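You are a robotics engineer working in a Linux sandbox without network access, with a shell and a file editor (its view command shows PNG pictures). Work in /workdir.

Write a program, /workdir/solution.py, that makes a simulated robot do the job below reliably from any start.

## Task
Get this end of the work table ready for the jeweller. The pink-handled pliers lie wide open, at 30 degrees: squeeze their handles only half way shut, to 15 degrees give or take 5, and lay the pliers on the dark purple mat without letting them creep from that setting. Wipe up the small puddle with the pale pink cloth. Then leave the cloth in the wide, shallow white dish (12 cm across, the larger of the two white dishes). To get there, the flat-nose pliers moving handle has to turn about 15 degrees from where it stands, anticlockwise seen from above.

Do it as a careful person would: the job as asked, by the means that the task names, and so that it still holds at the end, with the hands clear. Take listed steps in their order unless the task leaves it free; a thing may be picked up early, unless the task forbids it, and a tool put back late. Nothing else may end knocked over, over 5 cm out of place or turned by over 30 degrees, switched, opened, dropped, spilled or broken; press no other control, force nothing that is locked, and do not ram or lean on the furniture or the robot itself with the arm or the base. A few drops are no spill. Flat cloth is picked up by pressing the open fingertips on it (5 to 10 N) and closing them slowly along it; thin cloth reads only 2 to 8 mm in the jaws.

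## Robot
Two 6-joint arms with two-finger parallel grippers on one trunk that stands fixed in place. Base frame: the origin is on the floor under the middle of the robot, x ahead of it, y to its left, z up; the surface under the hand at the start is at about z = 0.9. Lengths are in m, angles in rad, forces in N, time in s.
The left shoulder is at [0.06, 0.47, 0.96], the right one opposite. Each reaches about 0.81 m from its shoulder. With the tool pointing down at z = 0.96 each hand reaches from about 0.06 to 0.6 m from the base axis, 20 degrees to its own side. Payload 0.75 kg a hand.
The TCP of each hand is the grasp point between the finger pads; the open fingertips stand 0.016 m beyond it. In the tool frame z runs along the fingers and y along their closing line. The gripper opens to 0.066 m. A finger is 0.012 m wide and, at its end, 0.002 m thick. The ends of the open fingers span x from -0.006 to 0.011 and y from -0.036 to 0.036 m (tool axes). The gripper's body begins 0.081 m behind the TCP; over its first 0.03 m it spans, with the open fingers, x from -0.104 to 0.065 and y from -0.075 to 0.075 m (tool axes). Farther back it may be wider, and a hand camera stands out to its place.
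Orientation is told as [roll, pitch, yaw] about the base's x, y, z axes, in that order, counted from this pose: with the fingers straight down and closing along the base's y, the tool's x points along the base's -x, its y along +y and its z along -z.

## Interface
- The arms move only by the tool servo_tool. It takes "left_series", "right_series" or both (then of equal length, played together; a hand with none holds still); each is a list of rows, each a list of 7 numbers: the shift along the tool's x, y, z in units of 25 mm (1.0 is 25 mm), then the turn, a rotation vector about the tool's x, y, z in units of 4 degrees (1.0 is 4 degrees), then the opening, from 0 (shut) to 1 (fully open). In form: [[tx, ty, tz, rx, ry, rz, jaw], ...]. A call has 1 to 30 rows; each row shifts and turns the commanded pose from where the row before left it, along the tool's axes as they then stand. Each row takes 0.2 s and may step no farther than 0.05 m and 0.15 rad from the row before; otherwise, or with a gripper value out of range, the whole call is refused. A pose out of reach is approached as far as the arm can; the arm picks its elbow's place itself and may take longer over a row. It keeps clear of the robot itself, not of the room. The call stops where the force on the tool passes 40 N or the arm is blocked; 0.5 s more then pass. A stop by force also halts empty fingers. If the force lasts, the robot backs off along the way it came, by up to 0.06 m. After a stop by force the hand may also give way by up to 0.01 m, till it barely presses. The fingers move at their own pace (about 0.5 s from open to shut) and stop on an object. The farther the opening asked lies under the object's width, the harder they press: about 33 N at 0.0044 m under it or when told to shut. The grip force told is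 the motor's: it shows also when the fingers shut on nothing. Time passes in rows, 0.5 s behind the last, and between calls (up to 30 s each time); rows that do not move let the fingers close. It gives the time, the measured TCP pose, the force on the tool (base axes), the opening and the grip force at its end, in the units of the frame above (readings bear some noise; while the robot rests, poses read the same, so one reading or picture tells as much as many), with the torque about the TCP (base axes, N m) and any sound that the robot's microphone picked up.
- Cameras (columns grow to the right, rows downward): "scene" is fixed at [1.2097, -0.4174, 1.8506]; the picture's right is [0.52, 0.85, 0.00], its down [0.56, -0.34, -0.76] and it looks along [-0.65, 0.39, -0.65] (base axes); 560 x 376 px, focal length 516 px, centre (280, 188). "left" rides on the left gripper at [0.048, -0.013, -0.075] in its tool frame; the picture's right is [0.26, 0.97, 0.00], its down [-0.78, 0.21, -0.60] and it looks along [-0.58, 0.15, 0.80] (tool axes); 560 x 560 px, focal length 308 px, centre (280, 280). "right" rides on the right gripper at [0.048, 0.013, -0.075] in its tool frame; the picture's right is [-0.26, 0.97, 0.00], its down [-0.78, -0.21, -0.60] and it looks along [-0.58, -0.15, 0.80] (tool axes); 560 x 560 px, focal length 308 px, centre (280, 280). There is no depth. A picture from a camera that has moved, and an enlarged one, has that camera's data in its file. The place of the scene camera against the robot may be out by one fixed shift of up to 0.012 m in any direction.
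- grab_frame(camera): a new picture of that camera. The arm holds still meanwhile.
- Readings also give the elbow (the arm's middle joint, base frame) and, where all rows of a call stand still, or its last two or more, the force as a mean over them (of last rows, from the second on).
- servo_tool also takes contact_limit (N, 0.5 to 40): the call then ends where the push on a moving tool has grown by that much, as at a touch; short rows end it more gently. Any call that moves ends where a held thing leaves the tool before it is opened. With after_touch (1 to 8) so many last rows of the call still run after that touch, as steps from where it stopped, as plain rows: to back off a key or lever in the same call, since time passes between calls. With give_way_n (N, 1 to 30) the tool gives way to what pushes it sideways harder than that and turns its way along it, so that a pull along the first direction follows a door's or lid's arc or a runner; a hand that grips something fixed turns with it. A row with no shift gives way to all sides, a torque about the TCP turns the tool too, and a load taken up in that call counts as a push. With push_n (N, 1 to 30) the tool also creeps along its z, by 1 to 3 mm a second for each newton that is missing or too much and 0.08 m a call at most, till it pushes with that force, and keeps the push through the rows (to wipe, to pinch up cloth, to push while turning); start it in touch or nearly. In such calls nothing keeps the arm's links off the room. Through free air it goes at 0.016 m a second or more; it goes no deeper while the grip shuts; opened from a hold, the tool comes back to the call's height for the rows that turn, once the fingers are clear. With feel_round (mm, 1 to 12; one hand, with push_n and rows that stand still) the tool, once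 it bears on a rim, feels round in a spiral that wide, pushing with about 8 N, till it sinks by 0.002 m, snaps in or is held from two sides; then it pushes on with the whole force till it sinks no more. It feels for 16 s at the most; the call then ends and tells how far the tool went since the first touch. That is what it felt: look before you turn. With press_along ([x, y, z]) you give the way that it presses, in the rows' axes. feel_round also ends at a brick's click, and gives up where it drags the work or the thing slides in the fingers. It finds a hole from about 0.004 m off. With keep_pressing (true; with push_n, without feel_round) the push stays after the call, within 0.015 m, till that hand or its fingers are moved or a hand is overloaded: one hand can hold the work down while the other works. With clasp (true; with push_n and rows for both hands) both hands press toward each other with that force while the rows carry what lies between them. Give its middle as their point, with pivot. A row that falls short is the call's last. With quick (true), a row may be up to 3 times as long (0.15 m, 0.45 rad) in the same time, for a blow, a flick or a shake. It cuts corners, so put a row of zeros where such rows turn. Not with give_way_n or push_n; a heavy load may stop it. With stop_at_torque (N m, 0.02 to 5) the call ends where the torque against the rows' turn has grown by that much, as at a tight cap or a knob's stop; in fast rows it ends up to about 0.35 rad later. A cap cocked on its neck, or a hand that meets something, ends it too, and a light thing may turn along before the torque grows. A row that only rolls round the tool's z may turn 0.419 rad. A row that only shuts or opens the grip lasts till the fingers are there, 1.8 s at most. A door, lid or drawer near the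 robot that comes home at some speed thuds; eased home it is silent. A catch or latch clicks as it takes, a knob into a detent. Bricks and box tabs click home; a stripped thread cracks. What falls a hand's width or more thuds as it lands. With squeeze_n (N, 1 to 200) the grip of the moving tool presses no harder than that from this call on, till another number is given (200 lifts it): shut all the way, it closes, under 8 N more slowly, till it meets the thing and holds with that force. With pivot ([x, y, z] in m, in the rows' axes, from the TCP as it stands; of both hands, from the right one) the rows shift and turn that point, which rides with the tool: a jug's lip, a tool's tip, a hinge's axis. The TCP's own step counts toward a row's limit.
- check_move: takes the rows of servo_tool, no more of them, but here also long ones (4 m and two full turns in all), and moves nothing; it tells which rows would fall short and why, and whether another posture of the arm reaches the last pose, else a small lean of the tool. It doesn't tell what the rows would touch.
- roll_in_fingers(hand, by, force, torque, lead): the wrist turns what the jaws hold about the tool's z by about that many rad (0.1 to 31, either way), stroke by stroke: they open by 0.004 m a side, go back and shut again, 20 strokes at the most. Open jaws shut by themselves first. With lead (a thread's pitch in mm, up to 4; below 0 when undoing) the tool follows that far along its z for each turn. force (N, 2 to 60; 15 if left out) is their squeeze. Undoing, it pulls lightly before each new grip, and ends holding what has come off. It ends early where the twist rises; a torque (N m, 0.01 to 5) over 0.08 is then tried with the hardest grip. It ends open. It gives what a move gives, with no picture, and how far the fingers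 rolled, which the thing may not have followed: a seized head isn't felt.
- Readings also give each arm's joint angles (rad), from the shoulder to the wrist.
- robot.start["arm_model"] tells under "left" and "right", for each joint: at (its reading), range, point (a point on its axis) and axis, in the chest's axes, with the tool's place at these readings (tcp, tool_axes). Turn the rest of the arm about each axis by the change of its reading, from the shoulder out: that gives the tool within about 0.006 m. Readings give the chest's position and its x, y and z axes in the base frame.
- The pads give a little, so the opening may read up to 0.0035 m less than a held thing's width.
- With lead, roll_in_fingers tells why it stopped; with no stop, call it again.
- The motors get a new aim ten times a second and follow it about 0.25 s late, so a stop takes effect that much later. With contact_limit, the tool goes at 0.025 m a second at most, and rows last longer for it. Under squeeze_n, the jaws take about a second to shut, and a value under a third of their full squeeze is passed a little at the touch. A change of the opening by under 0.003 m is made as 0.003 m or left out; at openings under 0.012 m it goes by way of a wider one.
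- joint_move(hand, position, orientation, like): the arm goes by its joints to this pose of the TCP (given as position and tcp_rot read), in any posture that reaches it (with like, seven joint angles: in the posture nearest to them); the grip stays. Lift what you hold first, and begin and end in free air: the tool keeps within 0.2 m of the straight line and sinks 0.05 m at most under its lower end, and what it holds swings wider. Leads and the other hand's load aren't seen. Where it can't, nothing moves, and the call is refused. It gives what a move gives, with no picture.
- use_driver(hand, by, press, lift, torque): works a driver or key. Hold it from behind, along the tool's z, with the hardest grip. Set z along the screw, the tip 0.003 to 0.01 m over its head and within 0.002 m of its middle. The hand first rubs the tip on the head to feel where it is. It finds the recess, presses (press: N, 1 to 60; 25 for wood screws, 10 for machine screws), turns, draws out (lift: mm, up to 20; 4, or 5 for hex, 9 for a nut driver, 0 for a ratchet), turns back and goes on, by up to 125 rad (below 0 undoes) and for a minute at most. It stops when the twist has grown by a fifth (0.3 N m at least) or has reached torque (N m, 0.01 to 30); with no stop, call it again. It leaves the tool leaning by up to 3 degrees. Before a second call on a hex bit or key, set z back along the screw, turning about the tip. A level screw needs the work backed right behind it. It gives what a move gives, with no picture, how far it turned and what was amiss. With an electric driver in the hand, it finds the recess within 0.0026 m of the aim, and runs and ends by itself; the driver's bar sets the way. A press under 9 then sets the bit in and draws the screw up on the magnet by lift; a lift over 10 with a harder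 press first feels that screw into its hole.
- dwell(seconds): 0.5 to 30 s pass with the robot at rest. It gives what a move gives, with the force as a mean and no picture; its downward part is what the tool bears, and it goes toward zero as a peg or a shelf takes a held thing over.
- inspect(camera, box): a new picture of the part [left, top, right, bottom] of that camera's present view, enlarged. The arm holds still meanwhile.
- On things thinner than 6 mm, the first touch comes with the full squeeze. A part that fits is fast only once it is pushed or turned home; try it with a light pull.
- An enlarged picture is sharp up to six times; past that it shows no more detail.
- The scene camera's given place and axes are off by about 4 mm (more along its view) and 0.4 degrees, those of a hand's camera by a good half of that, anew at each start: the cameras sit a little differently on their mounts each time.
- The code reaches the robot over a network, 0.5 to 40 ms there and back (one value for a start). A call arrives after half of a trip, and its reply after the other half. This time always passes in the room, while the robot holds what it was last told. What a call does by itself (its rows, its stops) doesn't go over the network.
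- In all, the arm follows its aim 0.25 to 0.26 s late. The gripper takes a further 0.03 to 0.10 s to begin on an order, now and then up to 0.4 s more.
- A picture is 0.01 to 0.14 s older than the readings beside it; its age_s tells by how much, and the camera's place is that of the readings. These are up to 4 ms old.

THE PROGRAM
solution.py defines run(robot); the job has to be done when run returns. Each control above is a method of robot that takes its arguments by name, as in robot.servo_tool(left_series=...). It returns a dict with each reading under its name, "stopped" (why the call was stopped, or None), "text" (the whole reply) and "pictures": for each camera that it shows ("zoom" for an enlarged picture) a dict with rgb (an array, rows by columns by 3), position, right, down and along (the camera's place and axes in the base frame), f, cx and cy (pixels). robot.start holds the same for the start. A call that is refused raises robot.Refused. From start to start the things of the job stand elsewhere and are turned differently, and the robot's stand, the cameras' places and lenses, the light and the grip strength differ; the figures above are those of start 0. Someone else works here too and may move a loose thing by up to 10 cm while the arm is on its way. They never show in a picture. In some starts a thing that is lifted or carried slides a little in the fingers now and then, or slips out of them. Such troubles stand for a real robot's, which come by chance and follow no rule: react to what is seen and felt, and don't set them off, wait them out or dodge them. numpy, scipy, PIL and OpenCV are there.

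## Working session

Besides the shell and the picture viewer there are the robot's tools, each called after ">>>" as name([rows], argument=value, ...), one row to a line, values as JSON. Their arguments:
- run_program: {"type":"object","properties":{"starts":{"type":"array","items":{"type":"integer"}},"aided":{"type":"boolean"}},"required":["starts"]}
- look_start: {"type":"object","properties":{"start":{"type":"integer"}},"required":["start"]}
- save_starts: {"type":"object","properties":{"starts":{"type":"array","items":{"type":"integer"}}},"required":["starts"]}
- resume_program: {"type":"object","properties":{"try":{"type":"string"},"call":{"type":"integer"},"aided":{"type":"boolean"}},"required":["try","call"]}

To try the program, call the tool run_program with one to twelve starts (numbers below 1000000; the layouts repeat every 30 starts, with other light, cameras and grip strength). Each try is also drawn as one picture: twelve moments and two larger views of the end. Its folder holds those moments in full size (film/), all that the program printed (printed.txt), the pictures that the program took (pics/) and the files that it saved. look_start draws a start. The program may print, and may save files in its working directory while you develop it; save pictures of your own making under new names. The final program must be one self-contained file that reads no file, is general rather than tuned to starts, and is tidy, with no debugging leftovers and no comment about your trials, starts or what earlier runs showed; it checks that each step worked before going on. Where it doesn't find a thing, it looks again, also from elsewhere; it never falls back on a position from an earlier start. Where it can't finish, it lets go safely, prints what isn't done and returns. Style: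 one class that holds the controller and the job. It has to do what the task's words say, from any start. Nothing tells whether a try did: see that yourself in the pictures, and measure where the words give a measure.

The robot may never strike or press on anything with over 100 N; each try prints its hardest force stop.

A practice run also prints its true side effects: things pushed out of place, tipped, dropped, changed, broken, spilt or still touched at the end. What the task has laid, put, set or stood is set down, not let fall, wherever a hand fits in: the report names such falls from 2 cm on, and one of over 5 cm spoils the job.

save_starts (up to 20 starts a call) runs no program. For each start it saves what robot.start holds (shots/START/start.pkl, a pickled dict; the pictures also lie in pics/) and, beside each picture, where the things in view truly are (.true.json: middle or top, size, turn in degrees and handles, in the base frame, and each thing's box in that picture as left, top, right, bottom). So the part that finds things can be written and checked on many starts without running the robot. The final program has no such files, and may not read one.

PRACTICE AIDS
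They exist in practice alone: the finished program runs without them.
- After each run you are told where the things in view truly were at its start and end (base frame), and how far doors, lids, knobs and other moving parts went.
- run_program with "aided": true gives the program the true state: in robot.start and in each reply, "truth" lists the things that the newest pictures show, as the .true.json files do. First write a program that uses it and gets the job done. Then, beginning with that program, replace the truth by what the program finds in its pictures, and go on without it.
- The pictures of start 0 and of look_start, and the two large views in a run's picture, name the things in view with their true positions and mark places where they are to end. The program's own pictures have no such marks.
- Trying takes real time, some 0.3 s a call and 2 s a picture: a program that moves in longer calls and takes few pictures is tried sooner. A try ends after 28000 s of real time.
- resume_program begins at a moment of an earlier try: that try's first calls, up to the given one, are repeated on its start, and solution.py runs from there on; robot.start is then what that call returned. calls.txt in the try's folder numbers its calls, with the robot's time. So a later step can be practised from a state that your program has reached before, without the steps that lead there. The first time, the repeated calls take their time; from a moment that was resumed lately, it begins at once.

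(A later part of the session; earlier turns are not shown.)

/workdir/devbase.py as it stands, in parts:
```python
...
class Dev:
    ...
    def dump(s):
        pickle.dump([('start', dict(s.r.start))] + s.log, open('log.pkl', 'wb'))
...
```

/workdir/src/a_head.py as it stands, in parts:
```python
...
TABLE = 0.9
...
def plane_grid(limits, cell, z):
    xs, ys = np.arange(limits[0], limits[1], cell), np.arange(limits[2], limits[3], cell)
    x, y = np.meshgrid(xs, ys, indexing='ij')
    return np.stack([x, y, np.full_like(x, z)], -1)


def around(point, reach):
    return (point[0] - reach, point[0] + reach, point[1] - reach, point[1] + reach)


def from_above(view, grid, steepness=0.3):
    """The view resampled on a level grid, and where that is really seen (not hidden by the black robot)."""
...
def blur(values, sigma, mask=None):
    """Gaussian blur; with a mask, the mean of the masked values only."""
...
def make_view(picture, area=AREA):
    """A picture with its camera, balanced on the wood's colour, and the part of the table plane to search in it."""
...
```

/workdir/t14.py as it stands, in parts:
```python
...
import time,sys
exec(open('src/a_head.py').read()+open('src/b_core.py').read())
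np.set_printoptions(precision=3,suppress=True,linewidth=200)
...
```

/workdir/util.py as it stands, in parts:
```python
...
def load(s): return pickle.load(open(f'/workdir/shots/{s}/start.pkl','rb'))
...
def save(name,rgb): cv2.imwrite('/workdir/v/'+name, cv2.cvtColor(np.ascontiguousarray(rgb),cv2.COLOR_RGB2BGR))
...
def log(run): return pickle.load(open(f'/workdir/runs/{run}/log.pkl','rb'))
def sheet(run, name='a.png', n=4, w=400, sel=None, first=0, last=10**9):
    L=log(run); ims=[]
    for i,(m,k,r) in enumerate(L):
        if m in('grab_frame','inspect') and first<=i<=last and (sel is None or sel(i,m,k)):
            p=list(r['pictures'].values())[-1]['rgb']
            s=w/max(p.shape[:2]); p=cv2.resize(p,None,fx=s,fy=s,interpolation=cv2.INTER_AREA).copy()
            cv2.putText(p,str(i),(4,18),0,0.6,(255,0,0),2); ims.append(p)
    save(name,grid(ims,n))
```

>>> run_program(starts=[1,9,22,31,39,40,7,34,12,47], aided=true)

```text
start 1: the program ran to its end; ended at 19 s after 18 calls; force stops 0; side effects: none; picture: runs/014_start1/film.png
truly, at the start (base frame, m): flat-nose pliers moving handle middle [0.57, -0.167, 0.905], turned to 30.0 degrees (shut 0.0, open 30.0); flat-nose pliers middle [0.534, -0.147, 0.905], turned -126.0 degrees; bead mat top [0.389, -0.212, 0.904], turned 10.0 degrees; polishing cloth middle [0.438, 0.006, 0.901], its own corners [[0.511, 0.085, 0.902], [0.364, 0.079, 0.902], [0.366, -0.068, 0.901], [0.513, -0.061, 0.901]], 100% lying open; drip dish top [0.607, 0.149, 0.904], turned 177.0 degrees; plain ring middle [0.47, 0.13, 0.903], turned 180.0 degrees; plain ring middle [0.52, 0.13, 0.903], turned 180.0 degrees; bead mat middle [0.389, -0.212, 0.902], turned 10.0 degrees; ring reducing press ram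 middle [0.52, 0.31, 1.037], slid to -0.0 (shut 0.0, open 0.046); drip dish middle [0.607, 0.149, 0.911], turned 177.0 degrees; ring reducing press lever middle [0.55, 0.284, 1.203], turned to -0.0 degrees (shut 0.0, open 65.0)
truly, at the end (base frame, m): flat-nose pliers moving handle middle [0.57, -0.167, 0.905], turned to 30.0 degrees (shut 0.0, open 30.0); flat-nose pliers middle [0.534, -0.147, 0.905], turned -126.0 degrees; bead mat top [0.389, -0.212, 0.904], turned 10.0 degrees; polishing cloth middle [0.438, 0.006, 0.901], its own corners [[0.511, 0.085, 0.902], [0.364, 0.079, 0.902], [0.366, -0.068, 0.901], [0.513, -0.061, 0.901]], 100% lying open; drip dish top [0.607, 0.149, 0.904], turned 177.0 degrees; bead mat middle [0.389, -0.212, 0.902], turned 10.0 degrees; plain ring middle [0.47, 0.13, 0.903], turned 180.0 degrees; plain ring middle [0.52, 0.13, 0.903], turned 180.0 degrees; drip dish middle [0.607, 0.149, 0.911], turned 177.0 degrees; ring reducing press ram middle [0.52, 0.31, 1.037], slid to -0.0 (shut 0.0, open 0.046); composing table clasps drawer middle [0.65, -0.049, 0.736], slid to 0.0 (shut 0.0, open 0.668); chasing hammer middle [0.8, -0.02, 0.914], turned -176.0 degrees; ring reducing press lever middle [0.55, 0.284, 1.203], turned to -0.0 degrees (shut 0.0, open 65.0); glass bead middle [0.639, 0.454, 0.909], turned 163.0 degrees; glass bead middle [0.64, 0.437, 0.909], turned 166.0 degrees; glass bead middle [0.639, 0.421, 0.909], turned -163.0 degrees
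truly, parts that move: flat-nose pliers moving handle turns from 0 (shut) to 30 (open) degrees: 30 at the start, 30 to 30 on the way, 30 at the end; ring reducing press ram slides from 0 (shut) to 46 (open) mm: -0 at the start, -0 to -0 on the way, -0 at the end; ring reducing press lever turns from 0 (shut) to 65 (open) degrees: -0 at the start, -0 to -0 on the way, -0 at the end; composing table clasps drawer slides from 0 (shut) to 668 (open) mm: 0 at the start, 0 to 0 on the way, 0 at the end

start 9: the program ran to its end; ended at 25 s after 22 calls; force stops 0; side effects: none; picture: runs/014_start9/film.png
truly, at the start (base frame, m): flat-nose pliers moving handle middle [0.599, -0.179, 0.905], turned to 30.0 degrees (shut 0.0, open 30.0); flat-nose pliers middle [0.56, -0.165, 0.905], turned -117.0 degrees; bead mat top [0.357, -0.294, 0.904], turned -5.0 degrees; polishing cloth middle [0.438, 0.006, 0.901], its own corners [[0.511, 0.085, 0.902], [0.364, 0.079, 0.902], [0.366, -0.068, 0.901], [0.513, -0.061, 0.901]], 100% lying open; drip dish top [0.641, 0.16, 0.904], turned 45.0 degrees; plain ring middle [0.47, 0.13, 0.903], turned 180.0 degrees; plain ring middle [0.52, 0.13, 0.903], turned 180.0 degrees; ring reducing press ram middle [0.52, 0.31, 1.037], slid to -0.0 (shut 0.0, open 0.046); ring reducing press lever middle [0.55, 0.284, 1.203], turned to -0.0 degrees (shut 0.0, open 65.0); drip dish middle [0.641, 0.16, 0.911], turned 45.0 degrees; bead mat middle [0.357, -0.294, 0.902], turned -5.0 degrees
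truly, at the end (base frame, m): flat-nose pliers moving handle middle [0.599, -0.179, 0.905], turned to 30.0 degrees (shut 0.0, open 30.0); flat-nose pliers middle [0.56, -0.165, 0.905], turned -117.0 degrees; bead mat top [0.357, -0.294, 0.904], turned -5.0 degrees; polishing cloth middle [0.438, 0.006, 0.901], its own corners [[0.511, 0.085, 0.902], [0.364, 0.079, 0.902], [0.366, -0.068, 0.901], [0.513, -0.061, 0.901]], 100% lying open; drip dish top [0.641, 0.16, 0.904], turned 45.0 degrees; bead mat middle [0.357, -0.294, 0.902], turned -5.0 degrees; plain ring middle [0.52, 0.13, 0.903], turned 180.0 degrees; plain ring middle [0.47, 0.13, 0.903], turned 180.0 degrees; ring reducing press ram middle [0.52, 0.31, 1.037], slid to -0.0 (shut 0.0, open 0.046); composing table clasps drawer middle [0.65, -0.049, 0.736], slid to 0.0 (shut 0.0, open 0.668); drip dish middle [0.641, 0.16, 0.911], turned 45.0 degrees; chasing hammer middle [0.8, -0.02, 0.914], turned -176.0 degrees; ring reducing press lever middle [0.55, 0.284, 1.203], turned to -0.0 degrees (shut 0.0, open 65.0); glass bead middle [0.639, 0.454, 0.909], turned 163.0 degrees; glass bead middle [0.64, 0.437, 0.909], turned 166.0 degrees; glass bead middle [0.639, 0.421, 0.909], turned -163.0 degrees
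truly, parts that move: flat-nose pliers moving handle turns from 0 (shut) to 30 (open) degrees: 30 at the start, 30 to 30 on the way, 30 at the end; ring reducing press ram slides from 0 (shut) to 46 (open) mm: -0 at the start, -0 to -0 on the way, -0 at the end; ring reducing press lever turns from 0 (shut) to 65 (open) degrees: -0 at the start, -0 to -0 on the way, -0 at the end; composing table clasps drawer slides from 0 (shut) to 668 (open) mm: 0 at the start, 0 to 0 on the way, 0 at the end

start 22: the program ran to its end; ended at 24 s after 22 calls; force stops 0; side effects: none; picture: runs/014_start22/film.png
truly, at the start (base frame, m): flat-nose pliers moving handle middle [0.508, -0.044, 0.905], turned to 30.0 degrees (shut 0.0, open 30.0); flat-nose pliers middle [0.472, -0.064, 0.905], turned -68.0 degrees; bead mat top [0.337, -0.174, 0.904], turned -9.0 degrees; polishing cloth middle [0.388, 0.107, 0.901], its own corners [[0.461, 0.185, 0.902], [0.314, 0.179, 0.902], [0.316, 0.032, 0.901], [0.463, 0.039, 0.901]], 100% lying open; drip dish top [0.6, 0.26, 0.904], turned -59.0 degrees; plain ring middle [0.42, 0.23, 0.903], turned -180.0 degrees; plain ring middle [0.47, 0.23, 0.903], turned -180.0 degrees; bead mat middle [0.337, -0.174, 0.902], turned -9.0 degrees; ring reducing press ram middle [0.47, 0.41, 1.037], slid to -0.0 (shut 0.0, open 0.046); ring reducing press lever middle [0.5, 0.384, 1.203], turned to -0.0 degrees (shut 0.0, open 65.0); drip dish middle [0.6, 0.26, 0.911], turned -59.0 degrees
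truly, at the end (base frame, m): flat-nose pliers moving handle middle [0.508, -0.044, 0.905], turned to 30.0 degrees (shut 0.0, open 30.0); flat-nose pliers middle [0.472, -0.064, 0.905], turned -68.0 degrees; bead mat top [0.337, -0.174, 0.904], turned -9.0 degrees; polishing cloth middle [0.388, 0.107, 0.901], its own corners [[0.461, 0.185, 0.902], [0.314, 0.179, 0.902], [0.316, 0.032, 0.901], [0.463, 0.039, 0.901]], 100% lying open; drip dish top [0.6, 0.26, 0.904], turned -59.0 degrees; bead mat middle [0.337, -0.174, 0.902], turned -9.0 degrees; ring reducing press ram middle [0.47, 0.41, 1.037], slid to -0.0 (shut 0.0, open 0.046); ring reducing press lever middle [0.5, 0.384, 1.203], turned to -0.0 degrees (shut 0.0, open 65.0); plain ring middle [0.47, 0.23, 0.903], turned -180.0 degrees; drip dish middle [0.6, 0.26, 0.911], turned -59.0 degrees; chasing hammer middle [0.75, 0.081, 0.914], turned -176.0 degrees; glass bead middle [0.589, 0.555, 0.909], turned 163.0 degrees; glass bead middle [0.59, 0.438, 0.909], turned 156.0 degrees; bead sorting tray middle [0.605, 0.48, 0.91], turned 180.0 degrees; steel bench block middle [0.77, 0.23, 0.915], turned 0.0 degrees
truly, parts that move: flat-nose pliers moving handle turns from 0 (shut) to 30 (open) degrees: 30 at the start, 30 to 30 on the way, 30 at the end; ring reducing press ram slides from 0 (shut) to 46 (open) mm: -0 at the start, -0 to -0 on the way, -0 at the end; ring reducing press lever turns from 0 (shut) to 65 (open) degrees: -0 at the start, -0 to -0 on the way, -0 at the end

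start 31: the program ran to its end; ended at 25 s after 22 calls; force stops 0; side effects: none; picture: runs/014_start31/film.png
truly, at the start (base frame, m): flat-nose pliers moving handle middle [0.57, -0.167, 0.905], turned to 30.0 degrees (shut 0.0, open 30.0); flat-nose pliers middle [0.534, -0.147, 0.905], turned -126.0 degrees; bead mat top [0.389, -0.212, 0.904], turned 10.0 degrees; polishing cloth middle [0.438, 0.006, 0.901], its own corners [[0.511, 0.085, 0.902], [0.364, 0.079, 0.902], [0.366, -0.068, 0.901], [0.513, -0.061, 0.901]], 100% lying open; drip dish top [0.607, 0.149, 0.904], turned 177.0 degrees; plain ring middle [0.47, 0.13, 0.903], turned 180.0 degrees; plain ring middle [0.52, 0.13, 0.903], turned 180.0 degrees; bead mat middle [0.389, -0.212, 0.902], turned 10.0 degrees; ring reducing press ram middle [0.52, 0.31, 1.037], slid to -0.0 (shut 0.0, open 0.046); drip dish middle [0.607, 0.149, 0.911], turned 177.0 degrees
truly, at the end (base frame, m): flat-nose pliers moving handle middle [0.57, -0.167, 0.905], turned to 30.0 degrees (shut 0.0, open 30.0); flat-nose pliers middle [0.534, -0.147, 0.905], turned -126.0 degrees; bead mat top [0.389, -0.212, 0.904], turned 10.0 degrees; polishing cloth middle [0.438, 0.006, 0.901], its own corners [[0.511, 0.085, 0.902], [0.364, 0.079, 0.902], [0.366, -0.068, 0.901], [0.513, -0.061, 0.901]], 100% lying open; drip dish top [0.607, 0.149, 0.904], turned 177.0 degrees; bead mat middle [0.389, -0.212, 0.902], turned 10.0 degrees; plain ring middle [0.47, 0.13, 0.903], turned 180.0 degrees; plain ring middle [0.52, 0.13, 0.903], turned 180.0 degrees; ring reducing press ram middle [0.52, 0.31, 1.037], slid to -0.0 (shut 0.0, open 0.046); drip dish middle [0.607, 0.149, 0.911], turned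 177.0 degrees; chasing hammer middle [0.8, -0.02, 0.914], turned -176.0 degrees; ring reducing press lever middle [0.55, 0.284, 1.203], turned to -0.0 degrees (shut 0.0, open 65.0); glass bead middle [0.639, 0.454, 0.909], turned 163.0 degrees; glass bead middle [0.64, 0.437, 0.909], turned 166.0 degrees; glass bead middle [0.639, 0.421, 0.909], turned -163.0 degrees; steel bench block middle [0.82, 0.13, 0.915], turned 0.0 degrees
truly, parts that move: flat-nose pliers moving handle turns from 0 (shut) to 30 (open) degrees: 30 at the start, 30 to 30 on the way, 30 at the end; ring reducing press ram slides from 0 (shut) to 46 (open) mm: -0 at the start, -0 to -0 on the way, -0 at the end; ring reducing press lever turns from 0 (shut) to 65 (open) degrees: -0 at the start, -0 to -0 on the way, -0 at the end

start 39: the program ran to its end; ended at 25 s after 22 calls; force stops 0; side effects: none; picture: runs/014_start39/film.png
truly, at the start (base frame, m): flat-nose pliers moving handle middle [0.599, -0.179, 0.905], turned to 30.0 degrees (shut 0.0, open 30.0); flat-nose pliers middle [0.56, -0.164, 0.905], turned -117.0 degrees; bead mat top [0.357, -0.294, 0.904], turned -5.0 degrees; polishing cloth middle [0.438, 0.007, 0.901], its own corners [[0.511, 0.085, 0.902], [0.364, 0.079, 0.902], [0.366, -0.068, 0.901], [0.513, -0.061, 0.901]], 100% lying open; drip dish top [0.641, 0.16, 0.904], turned 45.0 degrees; bead mat middle [0.357, -0.294, 0.902], turned -5.0 degrees; plain ring middle [0.47, 0.13, 0.903], turned -180.0 degrees; plain ring middle [0.52, 0.13, 0.903], turned -180.0 degrees; ring reducing press ram middle [0.52, 0.31, 1.037], slid to -0.0 (shut 0.0, open 0.046); ring reducing press lever middle [0.55, 0.284, 1.203], turned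 to -0.0 degrees (shut 0.0, open 65.0); drip dish middle [0.641, 0.16, 0.911], turned 45.0 degrees
truly, at the end (base frame, m): flat-nose pliers moving handle middle [0.599, -0.179, 0.905], turned to 30.0 degrees (shut 0.0, open 30.0); flat-nose pliers middle [0.56, -0.164, 0.905], turned -117.0 degrees; polishing cloth middle [0.438, 0.007, 0.901], its own corners [[0.511, 0.085, 0.902], [0.364, 0.079, 0.902], [0.366, -0.068, 0.901], [0.513, -0.061, 0.901]], 100% lying open; drip dish top [0.641, 0.16, 0.904], turned 45.0 degrees; bead mat middle [0.357, -0.294, 0.902], turned -5.0 degrees; plain ring middle [0.47, 0.13, 0.903], turned -180.0 degrees; plain ring middle [0.52, 0.13, 0.903], turned -180.0 degrees; ring reducing press ram middle [0.52, 0.31, 1.037], slid to -0.0 (shut 0.0, open 0.046); drip dish middle [0.641, 0.16, 0.911], turned 45.0 degrees; chasing hammer middle [0.8, -0.019, 0.914], turned -176.0 degrees; ring reducing press lever middle [0.55, 0.284, 1.203], turned to -0.0 degrees (shut 0.0, open 65.0); glass bead middle [0.62, 0.396, 0.909], turned -177.0 degrees; glass bead middle [0.639, 0.455, 0.909], turned 163.0 degrees; glass bead middle [0.64, 0.437, 0.909], turned 166.0 degrees; glass bead middle [0.639, 0.422, 0.909], turned -163.0 degrees; steel bench block middle [0.82, 0.13, 0.915], turned 0.0 degrees
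truly, parts that move: flat-nose pliers moving handle turns from 0 (shut) to 30 (open) degrees: 30 at the start, 30 to 30 on the way, 30 at the end; ring reducing press ram slides from 0 (shut) to 46 (open) mm: -0 at the start, -0 to -0 on the way, -0 at the end; ring reducing press lever turns from 0 (shut) to 65 (open) degrees: -0 at the start, -0 to -0 on the way, -0 at the end

start 40: the program ran to its end; ended at 19 s after 18 calls; force stops 0; side effects: none; picture: runs/014_start40/film.png
truly, at the start (base frame, m): flat-nose pliers moving handle middle [0.532, -0.159, 0.905], turned to 30.0 degrees (shut 0.0, open 30.0); flat-nose pliers middle [0.49, -0.164, 0.905], turned -90.0 degrees; bead mat top [0.318, -0.223, 0.904], turned -6.0 degrees; polishing cloth middle [0.388, 0.006, 0.901], its own corners [[0.461, 0.085, 0.902], [0.314, 0.079, 0.902], [0.316, -0.068, 0.901], [0.463, -0.061, 0.901]], 100% lying open; drip dish top [0.598, 0.188, 0.904], turned 15.0 degrees; bead mat middle [0.318, -0.223, 0.902], turned -6.0 degrees; plain ring middle [0.42, 0.13, 0.903], turned 180.0 degrees; plain ring middle [0.47, 0.13, 0.903], turned 180.0 degrees; ring reducing press ram middle [0.47, 0.31, 1.037], slid to -0.0 (shut 0.0, open 0.046); ring reducing press lever middle [0.5, 0.284, 1.203], turned to -0.0 degrees (shut 0.0, open 65.0); drip dish middle [0.598, 0.188, 0.911], turned 15.0 degrees; glass bead middle [0.571, 0.323, 0.909], turned 161.0 degrees; glass bead middle [0.589, 0.321, 0.909], turned 176.0 degrees
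truly, at the end (base frame, m): flat-nose pliers moving handle middle [0.532, -0.159, 0.905], turned to 30.0 degrees (shut 0.0, open 30.0); flat-nose pliers middle [0.49, -0.164, 0.905], turned -90.0 degrees; bead mat top [0.318, -0.223, 0.904], turned -6.0 degrees; polishing cloth middle [0.388, 0.006, 0.901], its own corners [[0.461, 0.085, 0.902], [0.314, 0.079, 0.902], [0.316, -0.068, 0.901], [0.463, -0.061, 0.901]], 100% lying open; drip dish top [0.598, 0.188, 0.904], turned 15.0 degrees; bead mat middle [0.318, -0.223, 0.902], turned -6.0 degrees; ring reducing press ram middle [0.47, 0.31, 1.037], slid to -0.0 (shut 0.0, open 0.046); plain ring middle [0.47, 0.13, 0.903], turned 180.0 degrees; plain ring middle [0.42, 0.13, 0.903], turned 180.0 degrees; ring reducing press lever middle [0.5, 0.284, 1.203], turned to -0.0 degrees (shut 0.0, open 65.0); chasing hammer middle [0.75, -0.02, 0.914], turned -176.0 degrees; glass bead middle [0.57, 0.421, 0.909], turned -161.0 degrees; drip dish middle [0.598, 0.188, 0.911], turned 15.0 degrees; glass bead middle [0.589, 0.454, 0.909], turned 163.0 degrees; glass bead middle [0.59, 0.437, 0.909], turned 166.0 degrees; glass bead middle [0.589, 0.421, 0.909], turned -163.0 degrees
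truly, parts that move: flat-nose pliers moving handle turns from 0 (shut) to 30 (open) degrees: 30 at the start, 30 to 30 on the way, 30 at the end; ring reducing press ram slides from 0 (shut) to 46 (open) mm: -0 at the start, -0 to -0 on the way, -0 at the end; ring reducing press lever turns from 0 (shut) to 65 (open) degrees: -0 at the start, -0 to -0 on the way, -0 at the end

start 7: the program ran to its end; ended at 16 s after 18 calls; force stops 0; side effects: none; picture: runs/014_start7/film.png
truly, at the start (base frame, m): flat-nose pliers moving handle middle [0.501, -0.178, 0.905], turned to 30.0 degrees (shut 0.0, open 30.0); flat-nose pliers middle [0.491, -0.219, 0.905], turned -21.0 degrees; bead mat top [0.31, -0.317, 0.904], turned 58.0 degrees; polishing cloth middle [0.388, -0.043, 0.901], its own corners [[0.461, 0.035, 0.902], [0.314, 0.029, 0.902], [0.316, -0.118, 0.901], [0.463, -0.111, 0.901]], 100% lying open; drip dish top [0.557, 0.101, 0.904], turned 97.0 degrees; bead mat middle [0.31, -0.317, 0.902], turned 58.0 degrees; ring reducing press ram middle [0.47, 0.26, 1.037], slid to -0.0 (shut 0.0, open 0.046); glass bead middle [0.57, 0.405, 0.909], turned -175.0 degrees; glass bead middle [0.571, 0.389, 0.909], turned 175.0 degrees; glass bead middle [0.57, 0.371, 0.909], turned -161.0 degrees; glass bead middle [0.589, 0.405, 0.909], turned 163.0 degrees; glass bead middle [0.59, 0.387, 0.909], turned 166.0 degrees; glass bead middle [0.589, 0.372, 0.909], turned -163.0 degrees; glass bead middle [0.621, 0.405, 0.909], turned -177.0 degrees; glass bead middle [0.62, 0.389, 0.909], turned 163.0 degrees; ring reducing press lever middle [0.5, 0.234, 1.203], turned to -0.0 degrees (shut 0.0, open 65.0)
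truly, at the end (base frame, m): flat-nose pliers moving handle middle [0.501, -0.178, 0.905], turned to 30.0 degrees (shut 0.0, open 30.0); flat-nose pliers middle [0.491, -0.219, 0.905], turned -21.0 degrees; bead mat top [0.31, -0.317, 0.904], turned 58.0 degrees; polishing cloth middle [0.388, -0.043, 0.901], its own corners [[0.461, 0.035, 0.902], [0.314, 0.029, 0.902], [0.316, -0.118, 0.901], [0.463, -0.111, 0.901]], 100% lying open; drip dish top [0.557, 0.101, 0.904], turned 97.0 degrees; bead mat middle [0.31, -0.317, 0.902], turned 58.0 degrees; plain ring middle [0.47, 0.08, 0.903], turned -180.0 degrees; plain ring middle [0.42, 0.08, 0.903], turned -180.0 degrees; drip dish middle [0.557, 0.101, 0.911], turned 97.0 degrees; ring reducing press ram middle [0.47, 0.26, 1.037], slid to -0.0 (shut 0.0, open 0.046); chasing hammer middle [0.75, -0.069, 0.914], turned -176.0 degrees; ring reducing press lever middle [0.5, 0.234, 1.203], turned to -0.0 degrees (shut 0.0, open 65.0); glass bead middle [0.57, 0.371, 0.909], turned -161.0 degrees; glass bead middle [0.589, 0.405, 0.909], turned 163.0 degrees; glass bead middle [0.59, 0.387, 0.909], turned 166.0 degrees; glass bead middle [0.589, 0.372, 0.909], turned -163.0 degrees
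truly, parts that move: flat-nose pliers moving handle turns from 0 (shut) to 30 (open) degrees: 30 at the start, 30 to 30 on the way, 30 at the end; ring reducing press ram slides from 0 (shut) to 46 (open) mm: -0 at the start, -0 to -0 on the way, -0 at the end; ring reducing press lever turns from 0 (shut) to 65 (open) degrees: -0 at the start, -0 to -0 on the way, -0 at the end; composing table clasps drawer slides from 0 (shut) to 668 (open) mm: 0 at the start, 0 to 0 on the way, 0 at the end

start 34: the program ran to its end; ended at 17 s after 18 calls; force stops 0; side effects: none; picture: runs/014_start34/film.png
truly, at the start (base frame, m): flat-nose pliers moving handle middle [0.543, -0.238, 0.905], turned to 30.0 degrees (shut 0.0, open 30.0); flat-nose pliers middle [0.504, -0.222, 0.905], turned -119.0 degrees; bead mat top [0.36, -0.264, 0.904], turned 7.0 degrees; polishing cloth middle [0.388, -0.044, 0.901], its own corners [[0.461, 0.035, 0.902], [0.314, 0.029, 0.902], [0.316, -0.118, 0.901], [0.463, -0.111, 0.901]], 100% lying open; drip dish top [0.565, 0.126, 0.904], turned 176.0 degrees; ring reducing press ram middle [0.47, 0.26, 1.037], slid to -0.0 (shut 0.0, open 0.046); bead mat middle [0.36, -0.264, 0.902], turned 7.0 degrees; ring reducing press lever middle [0.5, 0.234, 1.203], turned to -0.0 degrees (shut 0.0, open 65.0); glass bead middle [0.57, 0.405, 0.909], turned -175.0 degrees; glass bead middle [0.571, 0.388, 0.909], turned 175.0 degrees; glass bead middle [0.57, 0.371, 0.909], turned -161.0 degrees; glass bead middle [0.589, 0.404, 0.909], turned 163.0 degrees; glass bead middle [0.59, 0.387, 0.909], turned 166.0 degrees; glass bead middle [0.589, 0.371, 0.909], turned -163.0 degrees; glass bead middle [0.621,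 0.405, 0.909], turned -177.0 degrees; glass bead middle [0.62, 0.388, 0.909], turned 163.0 degrees
truly, at the end (base frame, m): flat-nose pliers moving handle middle [0.543, -0.238, 0.905], turned to 30.0 degrees (shut 0.0, open 30.0); flat-nose pliers middle [0.504, -0.222, 0.905], turned -119.0 degrees; bead mat top [0.36, -0.264, 0.904], turned 7.0 degrees; polishing cloth middle [0.388, -0.044, 0.901], its own corners [[0.461, 0.035, 0.902], [0.314, 0.029, 0.902], [0.316, -0.118, 0.901], [0.463, -0.111, 0.901]], 100% lying open; drip dish top [0.565, 0.126, 0.904], turned 176.0 degrees; bead mat middle [0.36, -0.264, 0.902], turned 7.0 degrees; plain ring middle [0.47, 0.08, 0.903], turned 180.0 degrees; plain ring middle [0.42, 0.08, 0.903], turned 180.0 degrees; ring reducing press ram middle [0.47, 0.26, 1.037], slid to -0.0 (shut 0.0, open 0.046); drip dish middle [0.565, 0.126, 0.911], turned 176.0 degrees; chasing hammer middle [0.75, -0.07, 0.914], turned -176.0 degrees; ring reducing press lever middle [0.5, 0.234, 1.203], turned to -0.0 degrees (shut 0.0, open 65.0); glass bead middle [0.57, 0.405, 0.909], turned -175.0 degrees; glass bead middle [0.589, 0.404, 0.909], turned 163.0 degrees; glass bead middle [0.59, 0.387, 0.909], turned 166.0 degrees; glass bead middle [0.589, 0.371, 0.909], turned -163.0 degrees
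truly, parts that move: flat-nose pliers moving handle turns from 0 (shut) to 30 (open) degrees: 30 at the start, 30 to 30 on the way, 30 at the end; ring reducing press ram slides from 0 (shut) to 46 (open) mm: -0 at the start, -0 to -0 on the way, -0 at the end; ring reducing press lever turns from 0 (shut) to 65 (open) degrees: -0 at the start, -0 to -0 on the way, -0 at the end

start 12: the program ran to its end; ended at 19 s after 18 calls; force stops 0; side effects: none; picture: runs/014_start12/film.png
truly, at the start (base frame, m): flat-nose pliers moving handle middle [0.513, -0.186, 0.905], turned to 30.0 degrees (shut 0.0, open 30.0); flat-nose pliers middle [0.484, -0.156, 0.905], turned -143.0 degrees; bead mat top [0.311, -0.238, 0.904], turned 164.0 degrees; polishing cloth middle [0.388, 0.006, 0.901], its own corners [[0.461, 0.085, 0.902], [0.314, 0.079, 0.902], [0.316, -0.068, 0.901], [0.463, -0.061, 0.901]], 100% lying open; drip dish top [0.592, 0.173, 0.904], turned -165.0 degrees; bead mat middle [0.311, -0.238, 0.902], turned 164.0 degrees; plain ring middle [0.42, 0.13, 0.903], turned 180.0 degrees; plain ring middle [0.47, 0.13, 0.903], turned 180.0 degrees; ring reducing press lever middle [0.5, 0.284, 1.203], turned to -0.0 degrees (shut 0.0, open 65.0); drip dish middle [0.592, 0.173, 0.911], turned -165.0 degrees; glass bead middle [0.571, 0.323, 0.909], turned 161.0 degrees; glass bead middle [0.589, 0.321, 0.909], turned 176.0 degrees
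truly, at the end (base frame, m): flat-nose pliers moving handle middle [0.513, -0.186, 0.905], turned to 30.0 degrees (shut 0.0, open 30.0); flat-nose pliers middle [0.484, -0.156, 0.905], turned -143.0 degrees; bead mat top [0.311, -0.238, 0.904], turned 164.0 degrees; polishing cloth middle [0.388, 0.006, 0.901], its own corners [[0.461, 0.085, 0.902], [0.314, 0.079, 0.902], [0.316, -0.068, 0.901], [0.463, -0.061, 0.901]], 100% lying open; drip dish top [0.592, 0.173, 0.904], turned -165.0 degrees; bead mat middle [0.311, -0.238, 0.902], turned 164.0 degrees; ring reducing press ram middle [0.47, 0.31, 1.037], slid to -0.0 (shut 0.0, open 0.046); plain ring middle [0.47, 0.13, 0.903], turned 180.0 degrees; plain ring middle [0.42, 0.13, 0.903], turned 180.0 degrees; ring reducing press lever middle [0.5, 0.284, 1.203], turned to -0.0 degrees (shut 0.0, open 65.0); composing table clasps drawer middle [0.6, -0.049, 0.736], slid to 0.0 (shut 0.0, open 0.668); chasing hammer middle [0.75, -0.02, 0.914], turned -176.0 degrees; drip dish middle [0.592, 0.173, 0.911], turned -165.0 degrees; glass bead middle [0.571, 0.438, 0.909], turned 175.0 degrees; glass bead middle [0.57, 0.421, 0.909], turned -161.0 degrees; glass bead middle [0.589, 0.454, 0.909], turned 163.0 degrees
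truly, parts that move: flat-nose pliers moving handle turns from 0 (shut) to 30 (open) degrees: 30 at the start, 30 to 30 on the way, 30 at the end; ring reducing press lever turns from 0 (shut) to 65 (open) degrees: -0 at the start, -0 to -0 on the way, -0 at the end; ring reducing press ram slides from 0 (shut) to 46 (open) mm: -0 at the start, -0 to -0 on the way, -0 at the end; composing table clasps drawer slides from 0 (shut) to 668 (open) mm: 0 at the start, 0 to 0 on the way, 0 at the end

start 47: the program ran to its end; ended at 20 s after 18 calls; force stops 0; side effects: none; picture: runs/014_start47/film.png
truly, at the start (base frame, m): flat-nose pliers moving handle middle [0.532, -0.059, 0.905], turned to 30.0 degrees (shut 0.0, open 30.0); flat-nose pliers middle [0.491, -0.064, 0.905], turned -90.0 degrees; bead mat top [0.33, -0.138, 0.904], turned -173.0 degrees; polishing cloth middle [0.388, 0.107, 0.901], its own corners [[0.461, 0.185, 0.902], [0.314, 0.179, 0.902], [0.316, 0.032, 0.901], [0.463, 0.039, 0.901]], 100% lying open; drip dish top [0.612, 0.237, 0.904], turned 29.0 degrees; bead mat middle [0.33, -0.138, 0.902], turned -173.0 degrees; plain ring middle [0.42, 0.23, 0.903], turned -180.0 degrees; plain ring middle [0.47, 0.23, 0.903], turned -180.0 degrees; ring reducing press ram middle [0.47, 0.41, 1.037], slid to -0.0 (shut 0.0, open 0.046); ring reducing press lever middle [0.5, 0.384, 1.203], turned to -0.0 degrees (shut 0.0, open 65.0); drip dish middle [0.612, 0.237, 0.911], turned 29.0 degrees
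truly, at the end (base frame, m): flat-nose pliers moving handle middle [0.532, -0.059, 0.905], turned to 30.0 degrees (shut 0.0, open 30.0); flat-nose pliers middle [0.491, -0.064, 0.905], turned -90.0 degrees; bead mat top [0.33, -0.138, 0.904], turned -173.0 degrees; polishing cloth middle [0.388, 0.107, 0.901], its own corners [[0.461, 0.185, 0.902], [0.314, 0.179, 0.902], [0.316, 0.032, 0.901], [0.463, 0.039, 0.901]], 100% lying open; drip dish top [0.612, 0.237, 0.904], turned 29.0 degrees; bead mat middle [0.33, -0.138, 0.902], turned -173.0 degrees; ring reducing press ram middle [0.47, 0.41, 1.037], slid to -0.0 (shut 0.0, open 0.046); ring reducing press lever middle [0.5, 0.384, 1.203], turned to -0.0 degrees (shut 0.0, open 65.0); plain ring middle [0.42, 0.23, 0.903], turned -180.0 degrees; plain ring middle [0.47, 0.23, 0.903], turned -180.0 degrees; drip dish middle [0.612, 0.237, 0.911], turned 29.0 degrees; glass bead middle [0.57, 0.496, 0.909], turned -177.0 degrees; glass bead middle [0.57, 0.521, 0.909], turned -161.0 degrees; glass bead middle [0.57, 0.481, 0.909], turned -161.0 degrees; glass bead middle [0.571, 0.539, 0.909], turned 175.0 degrees; glass bead middle [0.57, 0.555, 0.909], turned -175.0 degrees
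truly, parts that move: flat-nose pliers moving handle turns from 0 (shut) to 30 (open) degrees: 30 at the start, 30 to 30 on the way, 30 at the end; ring reducing press ram slides from 0 (shut) to 46 (open) mm: -0 at the start, -0 to -0 on the way, -0 at the end; ring reducing press lever turns from 0 (shut) to 65 (open) degrees: -0 at the start, -0 to -0 on the way, -0 at the end
```

```bash
cd /workdir && for d in runs/014_*; do echo "$d $(grep -E 'press|look|STOP' $d/dev.txt | sed -e 's/\[[0-9]*s #[0-9]*\] //' | tr -s ' ' | tr '\n' ';' | cut -c1-300)"; done; cat > t15.py <<'EOF'
from util import log,load,truth,save,grid as ggrid
import glob,os
exec(open('src/a_head.py').read())
ims=[]; ims2=[]; data={}
for d in sorted(glob.glob('runs/014_*')):
    L=log(os.path.basename(d)); s=int(d.split('start')[1])
    C=np.array([o for o in L[0][2]['truth'] if o['name']=='polishing cloth'][0]['centre']); P=C+[0.09,-0.07,0]
    pics=[(n,k,list(r['pictures'].values())[-1]) for n,k,r in L if n in('inspect','grab_frame')]
    i=[i for i,(n,k,p) in enumerate(pics) if n=='inspect' and i+1<len(pics) and pics[i+1][0]=='inspect'][-1]
    right=[p for n,k,p in pics if k['camera']=='right'][-1]
    data[s]=(C,pics[i][2],pics[i+1][2],right)
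    for p,l in ((pics[i+1][2],ims),(right,ims2)):
        im,seen=from_above(make_view(p),plane_grid(around(P,0.09),0.0005,TABLE))
        im=np.clip(im,0,255).astype(np.uint8)[::-1,::-1].copy(); cv2.putText(im,str(s),(4,16),0,0.6,(255,0,0),2); l.append(im)
import pickle; pickle.dump(data,open('pud.pkl','wb'))
save('a.png',ggrid(ims+ims2,5))
EOF
python3 t15.py
```

```text
runs/014_start1 press [517.5 319.4 900. ];look left 0.52 [ 0.3 -0.7 -1.5] [-4. 19.6 2.1];press by hand [526.7 316.2 900. ];look right 0.64 [-2.6 -2.9 -1.3] [-12.1 16.3 0.5];
runs/014_start12 press [463.8 284.7 900. ];look left 0.75 [-1.4 -1.9 6.2] [ -5.4 -23.2 -3. ];press by hand [463.1 292.5 900. ];look right 0.71 [-5.9 -5.1 4.2] [-1.7 -7.6 -2.8];
runs/014_start22 look left 0.65 [ 1.1 2.3 -1.5] [26.2 -4.3 2.6];press [470.4 404.7 900. ];look left 0.73 [-0.2 0. -0. ] [-0.5 -3.5 -4.3];press by hand [469.8 404.6 900. ];look right 0.76 [ 1.1 0.5 -1.8] [-2.4 -3.2 -5.4];
runs/014_start31 look left 0.52 [-1.6 4.7 -2.5] [23.2 -1.5 -1. ];press [520.9 319.8 900. ];look left 0.54 [-4.2 3.9 -1.8] [ 18.5 3.8 -21.1];press by hand [523.6 319.7 900. ];look right 0.67 [-2.8 -2.9 -1.1] [-12.4 -3.6 -1.6];
runs/014_start34 press [458.1 263. 900. ];look left 0.59 [-13.5 5.4 0.7] [ 10.7 60.4 -52. ];press by hand [493.1 245.5 900. ];look right 0.74 [-0.4 0.3 -2. ] [-10.1 11. -7.5];
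runs/014_start39 look left 0.63 [ 2.8 -0.1 -0.2] [32.1 14.4 5.2];press [520.1 320.5 900. ];look left 0.58 [ 0.1 -1.1 0.5] [-4. -3.9 1.6];press by hand [513.2 323. 900. ];look right 0.76 [-1.7 0.7 1.4] [ 8.8 7.2 -4.1];
runs/014_start40 press [466. 314.2 900. ];look left 0.66 [-2.2 0.6 -4.8] [5.6 5.3 2.5];press by hand [460.9 313.2 900. ];look right 0.7 [2.2 0.2 0.2] [-7. 1.3 -3.9];
runs/014_start47 press [477.4 409.9 900. ];look left 0.57 [-1.4 1.9 -1.1] [22. -2.9 -3. ];press by hand [467.6 423.1 900. ];look right 0.64 [ 1. -2.7 -4.1] [-7.9 6.9 -9.7];
runs/014_start7 press [463.6 271.1 900. ];look left 0.38 [-12.3 1.9 2.2] [ 0.3 32.2 -43.6];press by hand [441.3 277.1 900. ];look right 0.64 [3.9 1.1 1.4] [-5.4 9.7 -2.1];
runs/014_start9 look left 0.52 [ 4.9 -1.7 1.8] [ 25.3 -36. 2.7];press [494.2 296.7 900. ];look left 0.52 [ 4.8 -1.8 1.7] [ 25. -35.2 2.2];press by hand [493.9 296.3 900. ];look right 0.7 [-1.3 1.6 2.3] [ 11.3 -23.7 -2.5];
```

View /workdir/v/a.png

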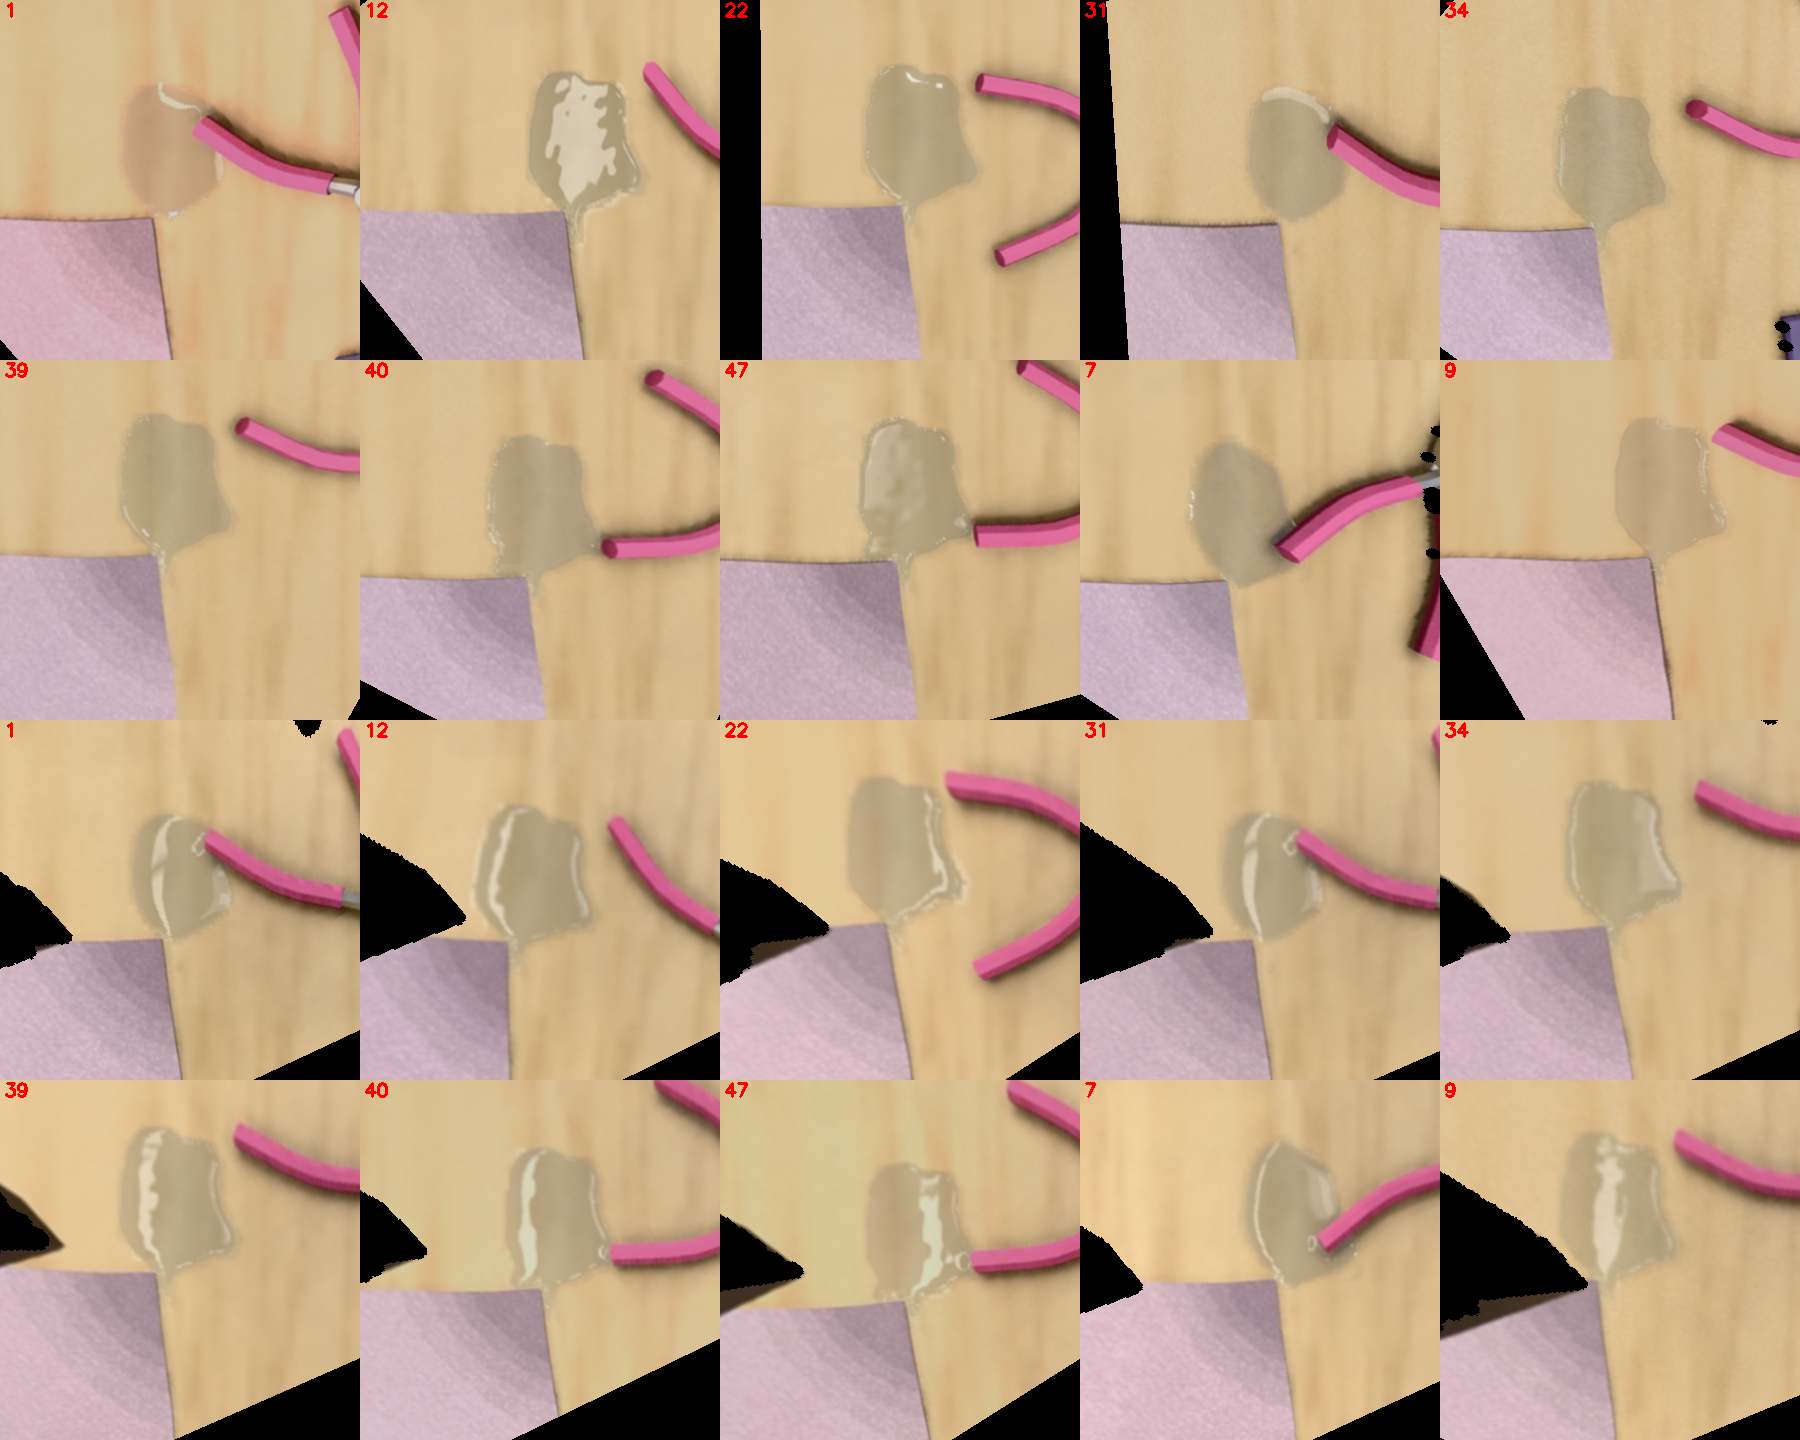

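```bash
cd /workdir && cat > t16.py <<'EOF'
from util import log,load,truth,save,grid as ggrid
import pickle
exec(open('src/a_head.py').read())
ims=[]
for s in (9,22,31,39):
    L=log(f'014_start{s}'); ims.append(cv2.resize([r['pictures']['scene']['rgb'] for n,k,r in L if n=='grab_frame' and k['camera']=='scene'][0],(450,302)))
data=pickle.load(open('pud.pkl','rb'))
def wet(v,limits,cell=0.002):
    g=plane_grid(limits,cell,TABLE); im,seen=from_above(v,g)
    r,gr,b=cv2.split(np.log(im+4))
    f=b-gr
    woody=seen&(f<-0.1)&(f>-0.4)&(r-gr>0.03)&(r-gr<0.25)
    base=blur(f,0.04/cell,woody); base=blur(f,0.03/cell,woody&(abs(f-base)<0.025))
    gb=blur(gr,0.03/cell,woody&(abs(f-base)<0.025))
    return (f-base)*woody,(gr-gb)*woody
rows=[]
for s in (1,9,12,47):
    C,z1,z2,right=data[s]
    for p in (z1,right):
        a,b=wet(make_view(p),around(C+[0.105,-0.085,0],0.15))
        o=np.hstack([np.clip(128+a*1500,0,255),np.clip(128+b*600,0,255)]).astype(np.uint8)[::-1,::-1]
        rows.append(cv2.resize(cv2.merge([o]*3),(450,225),interpolation=cv2.INTER_NEAREST))
save('a.png',np.vstack([ggrid(ims,4),ggrid(rows,4)]))
EOF
python3 t16.py
```

```text
(no output)
```

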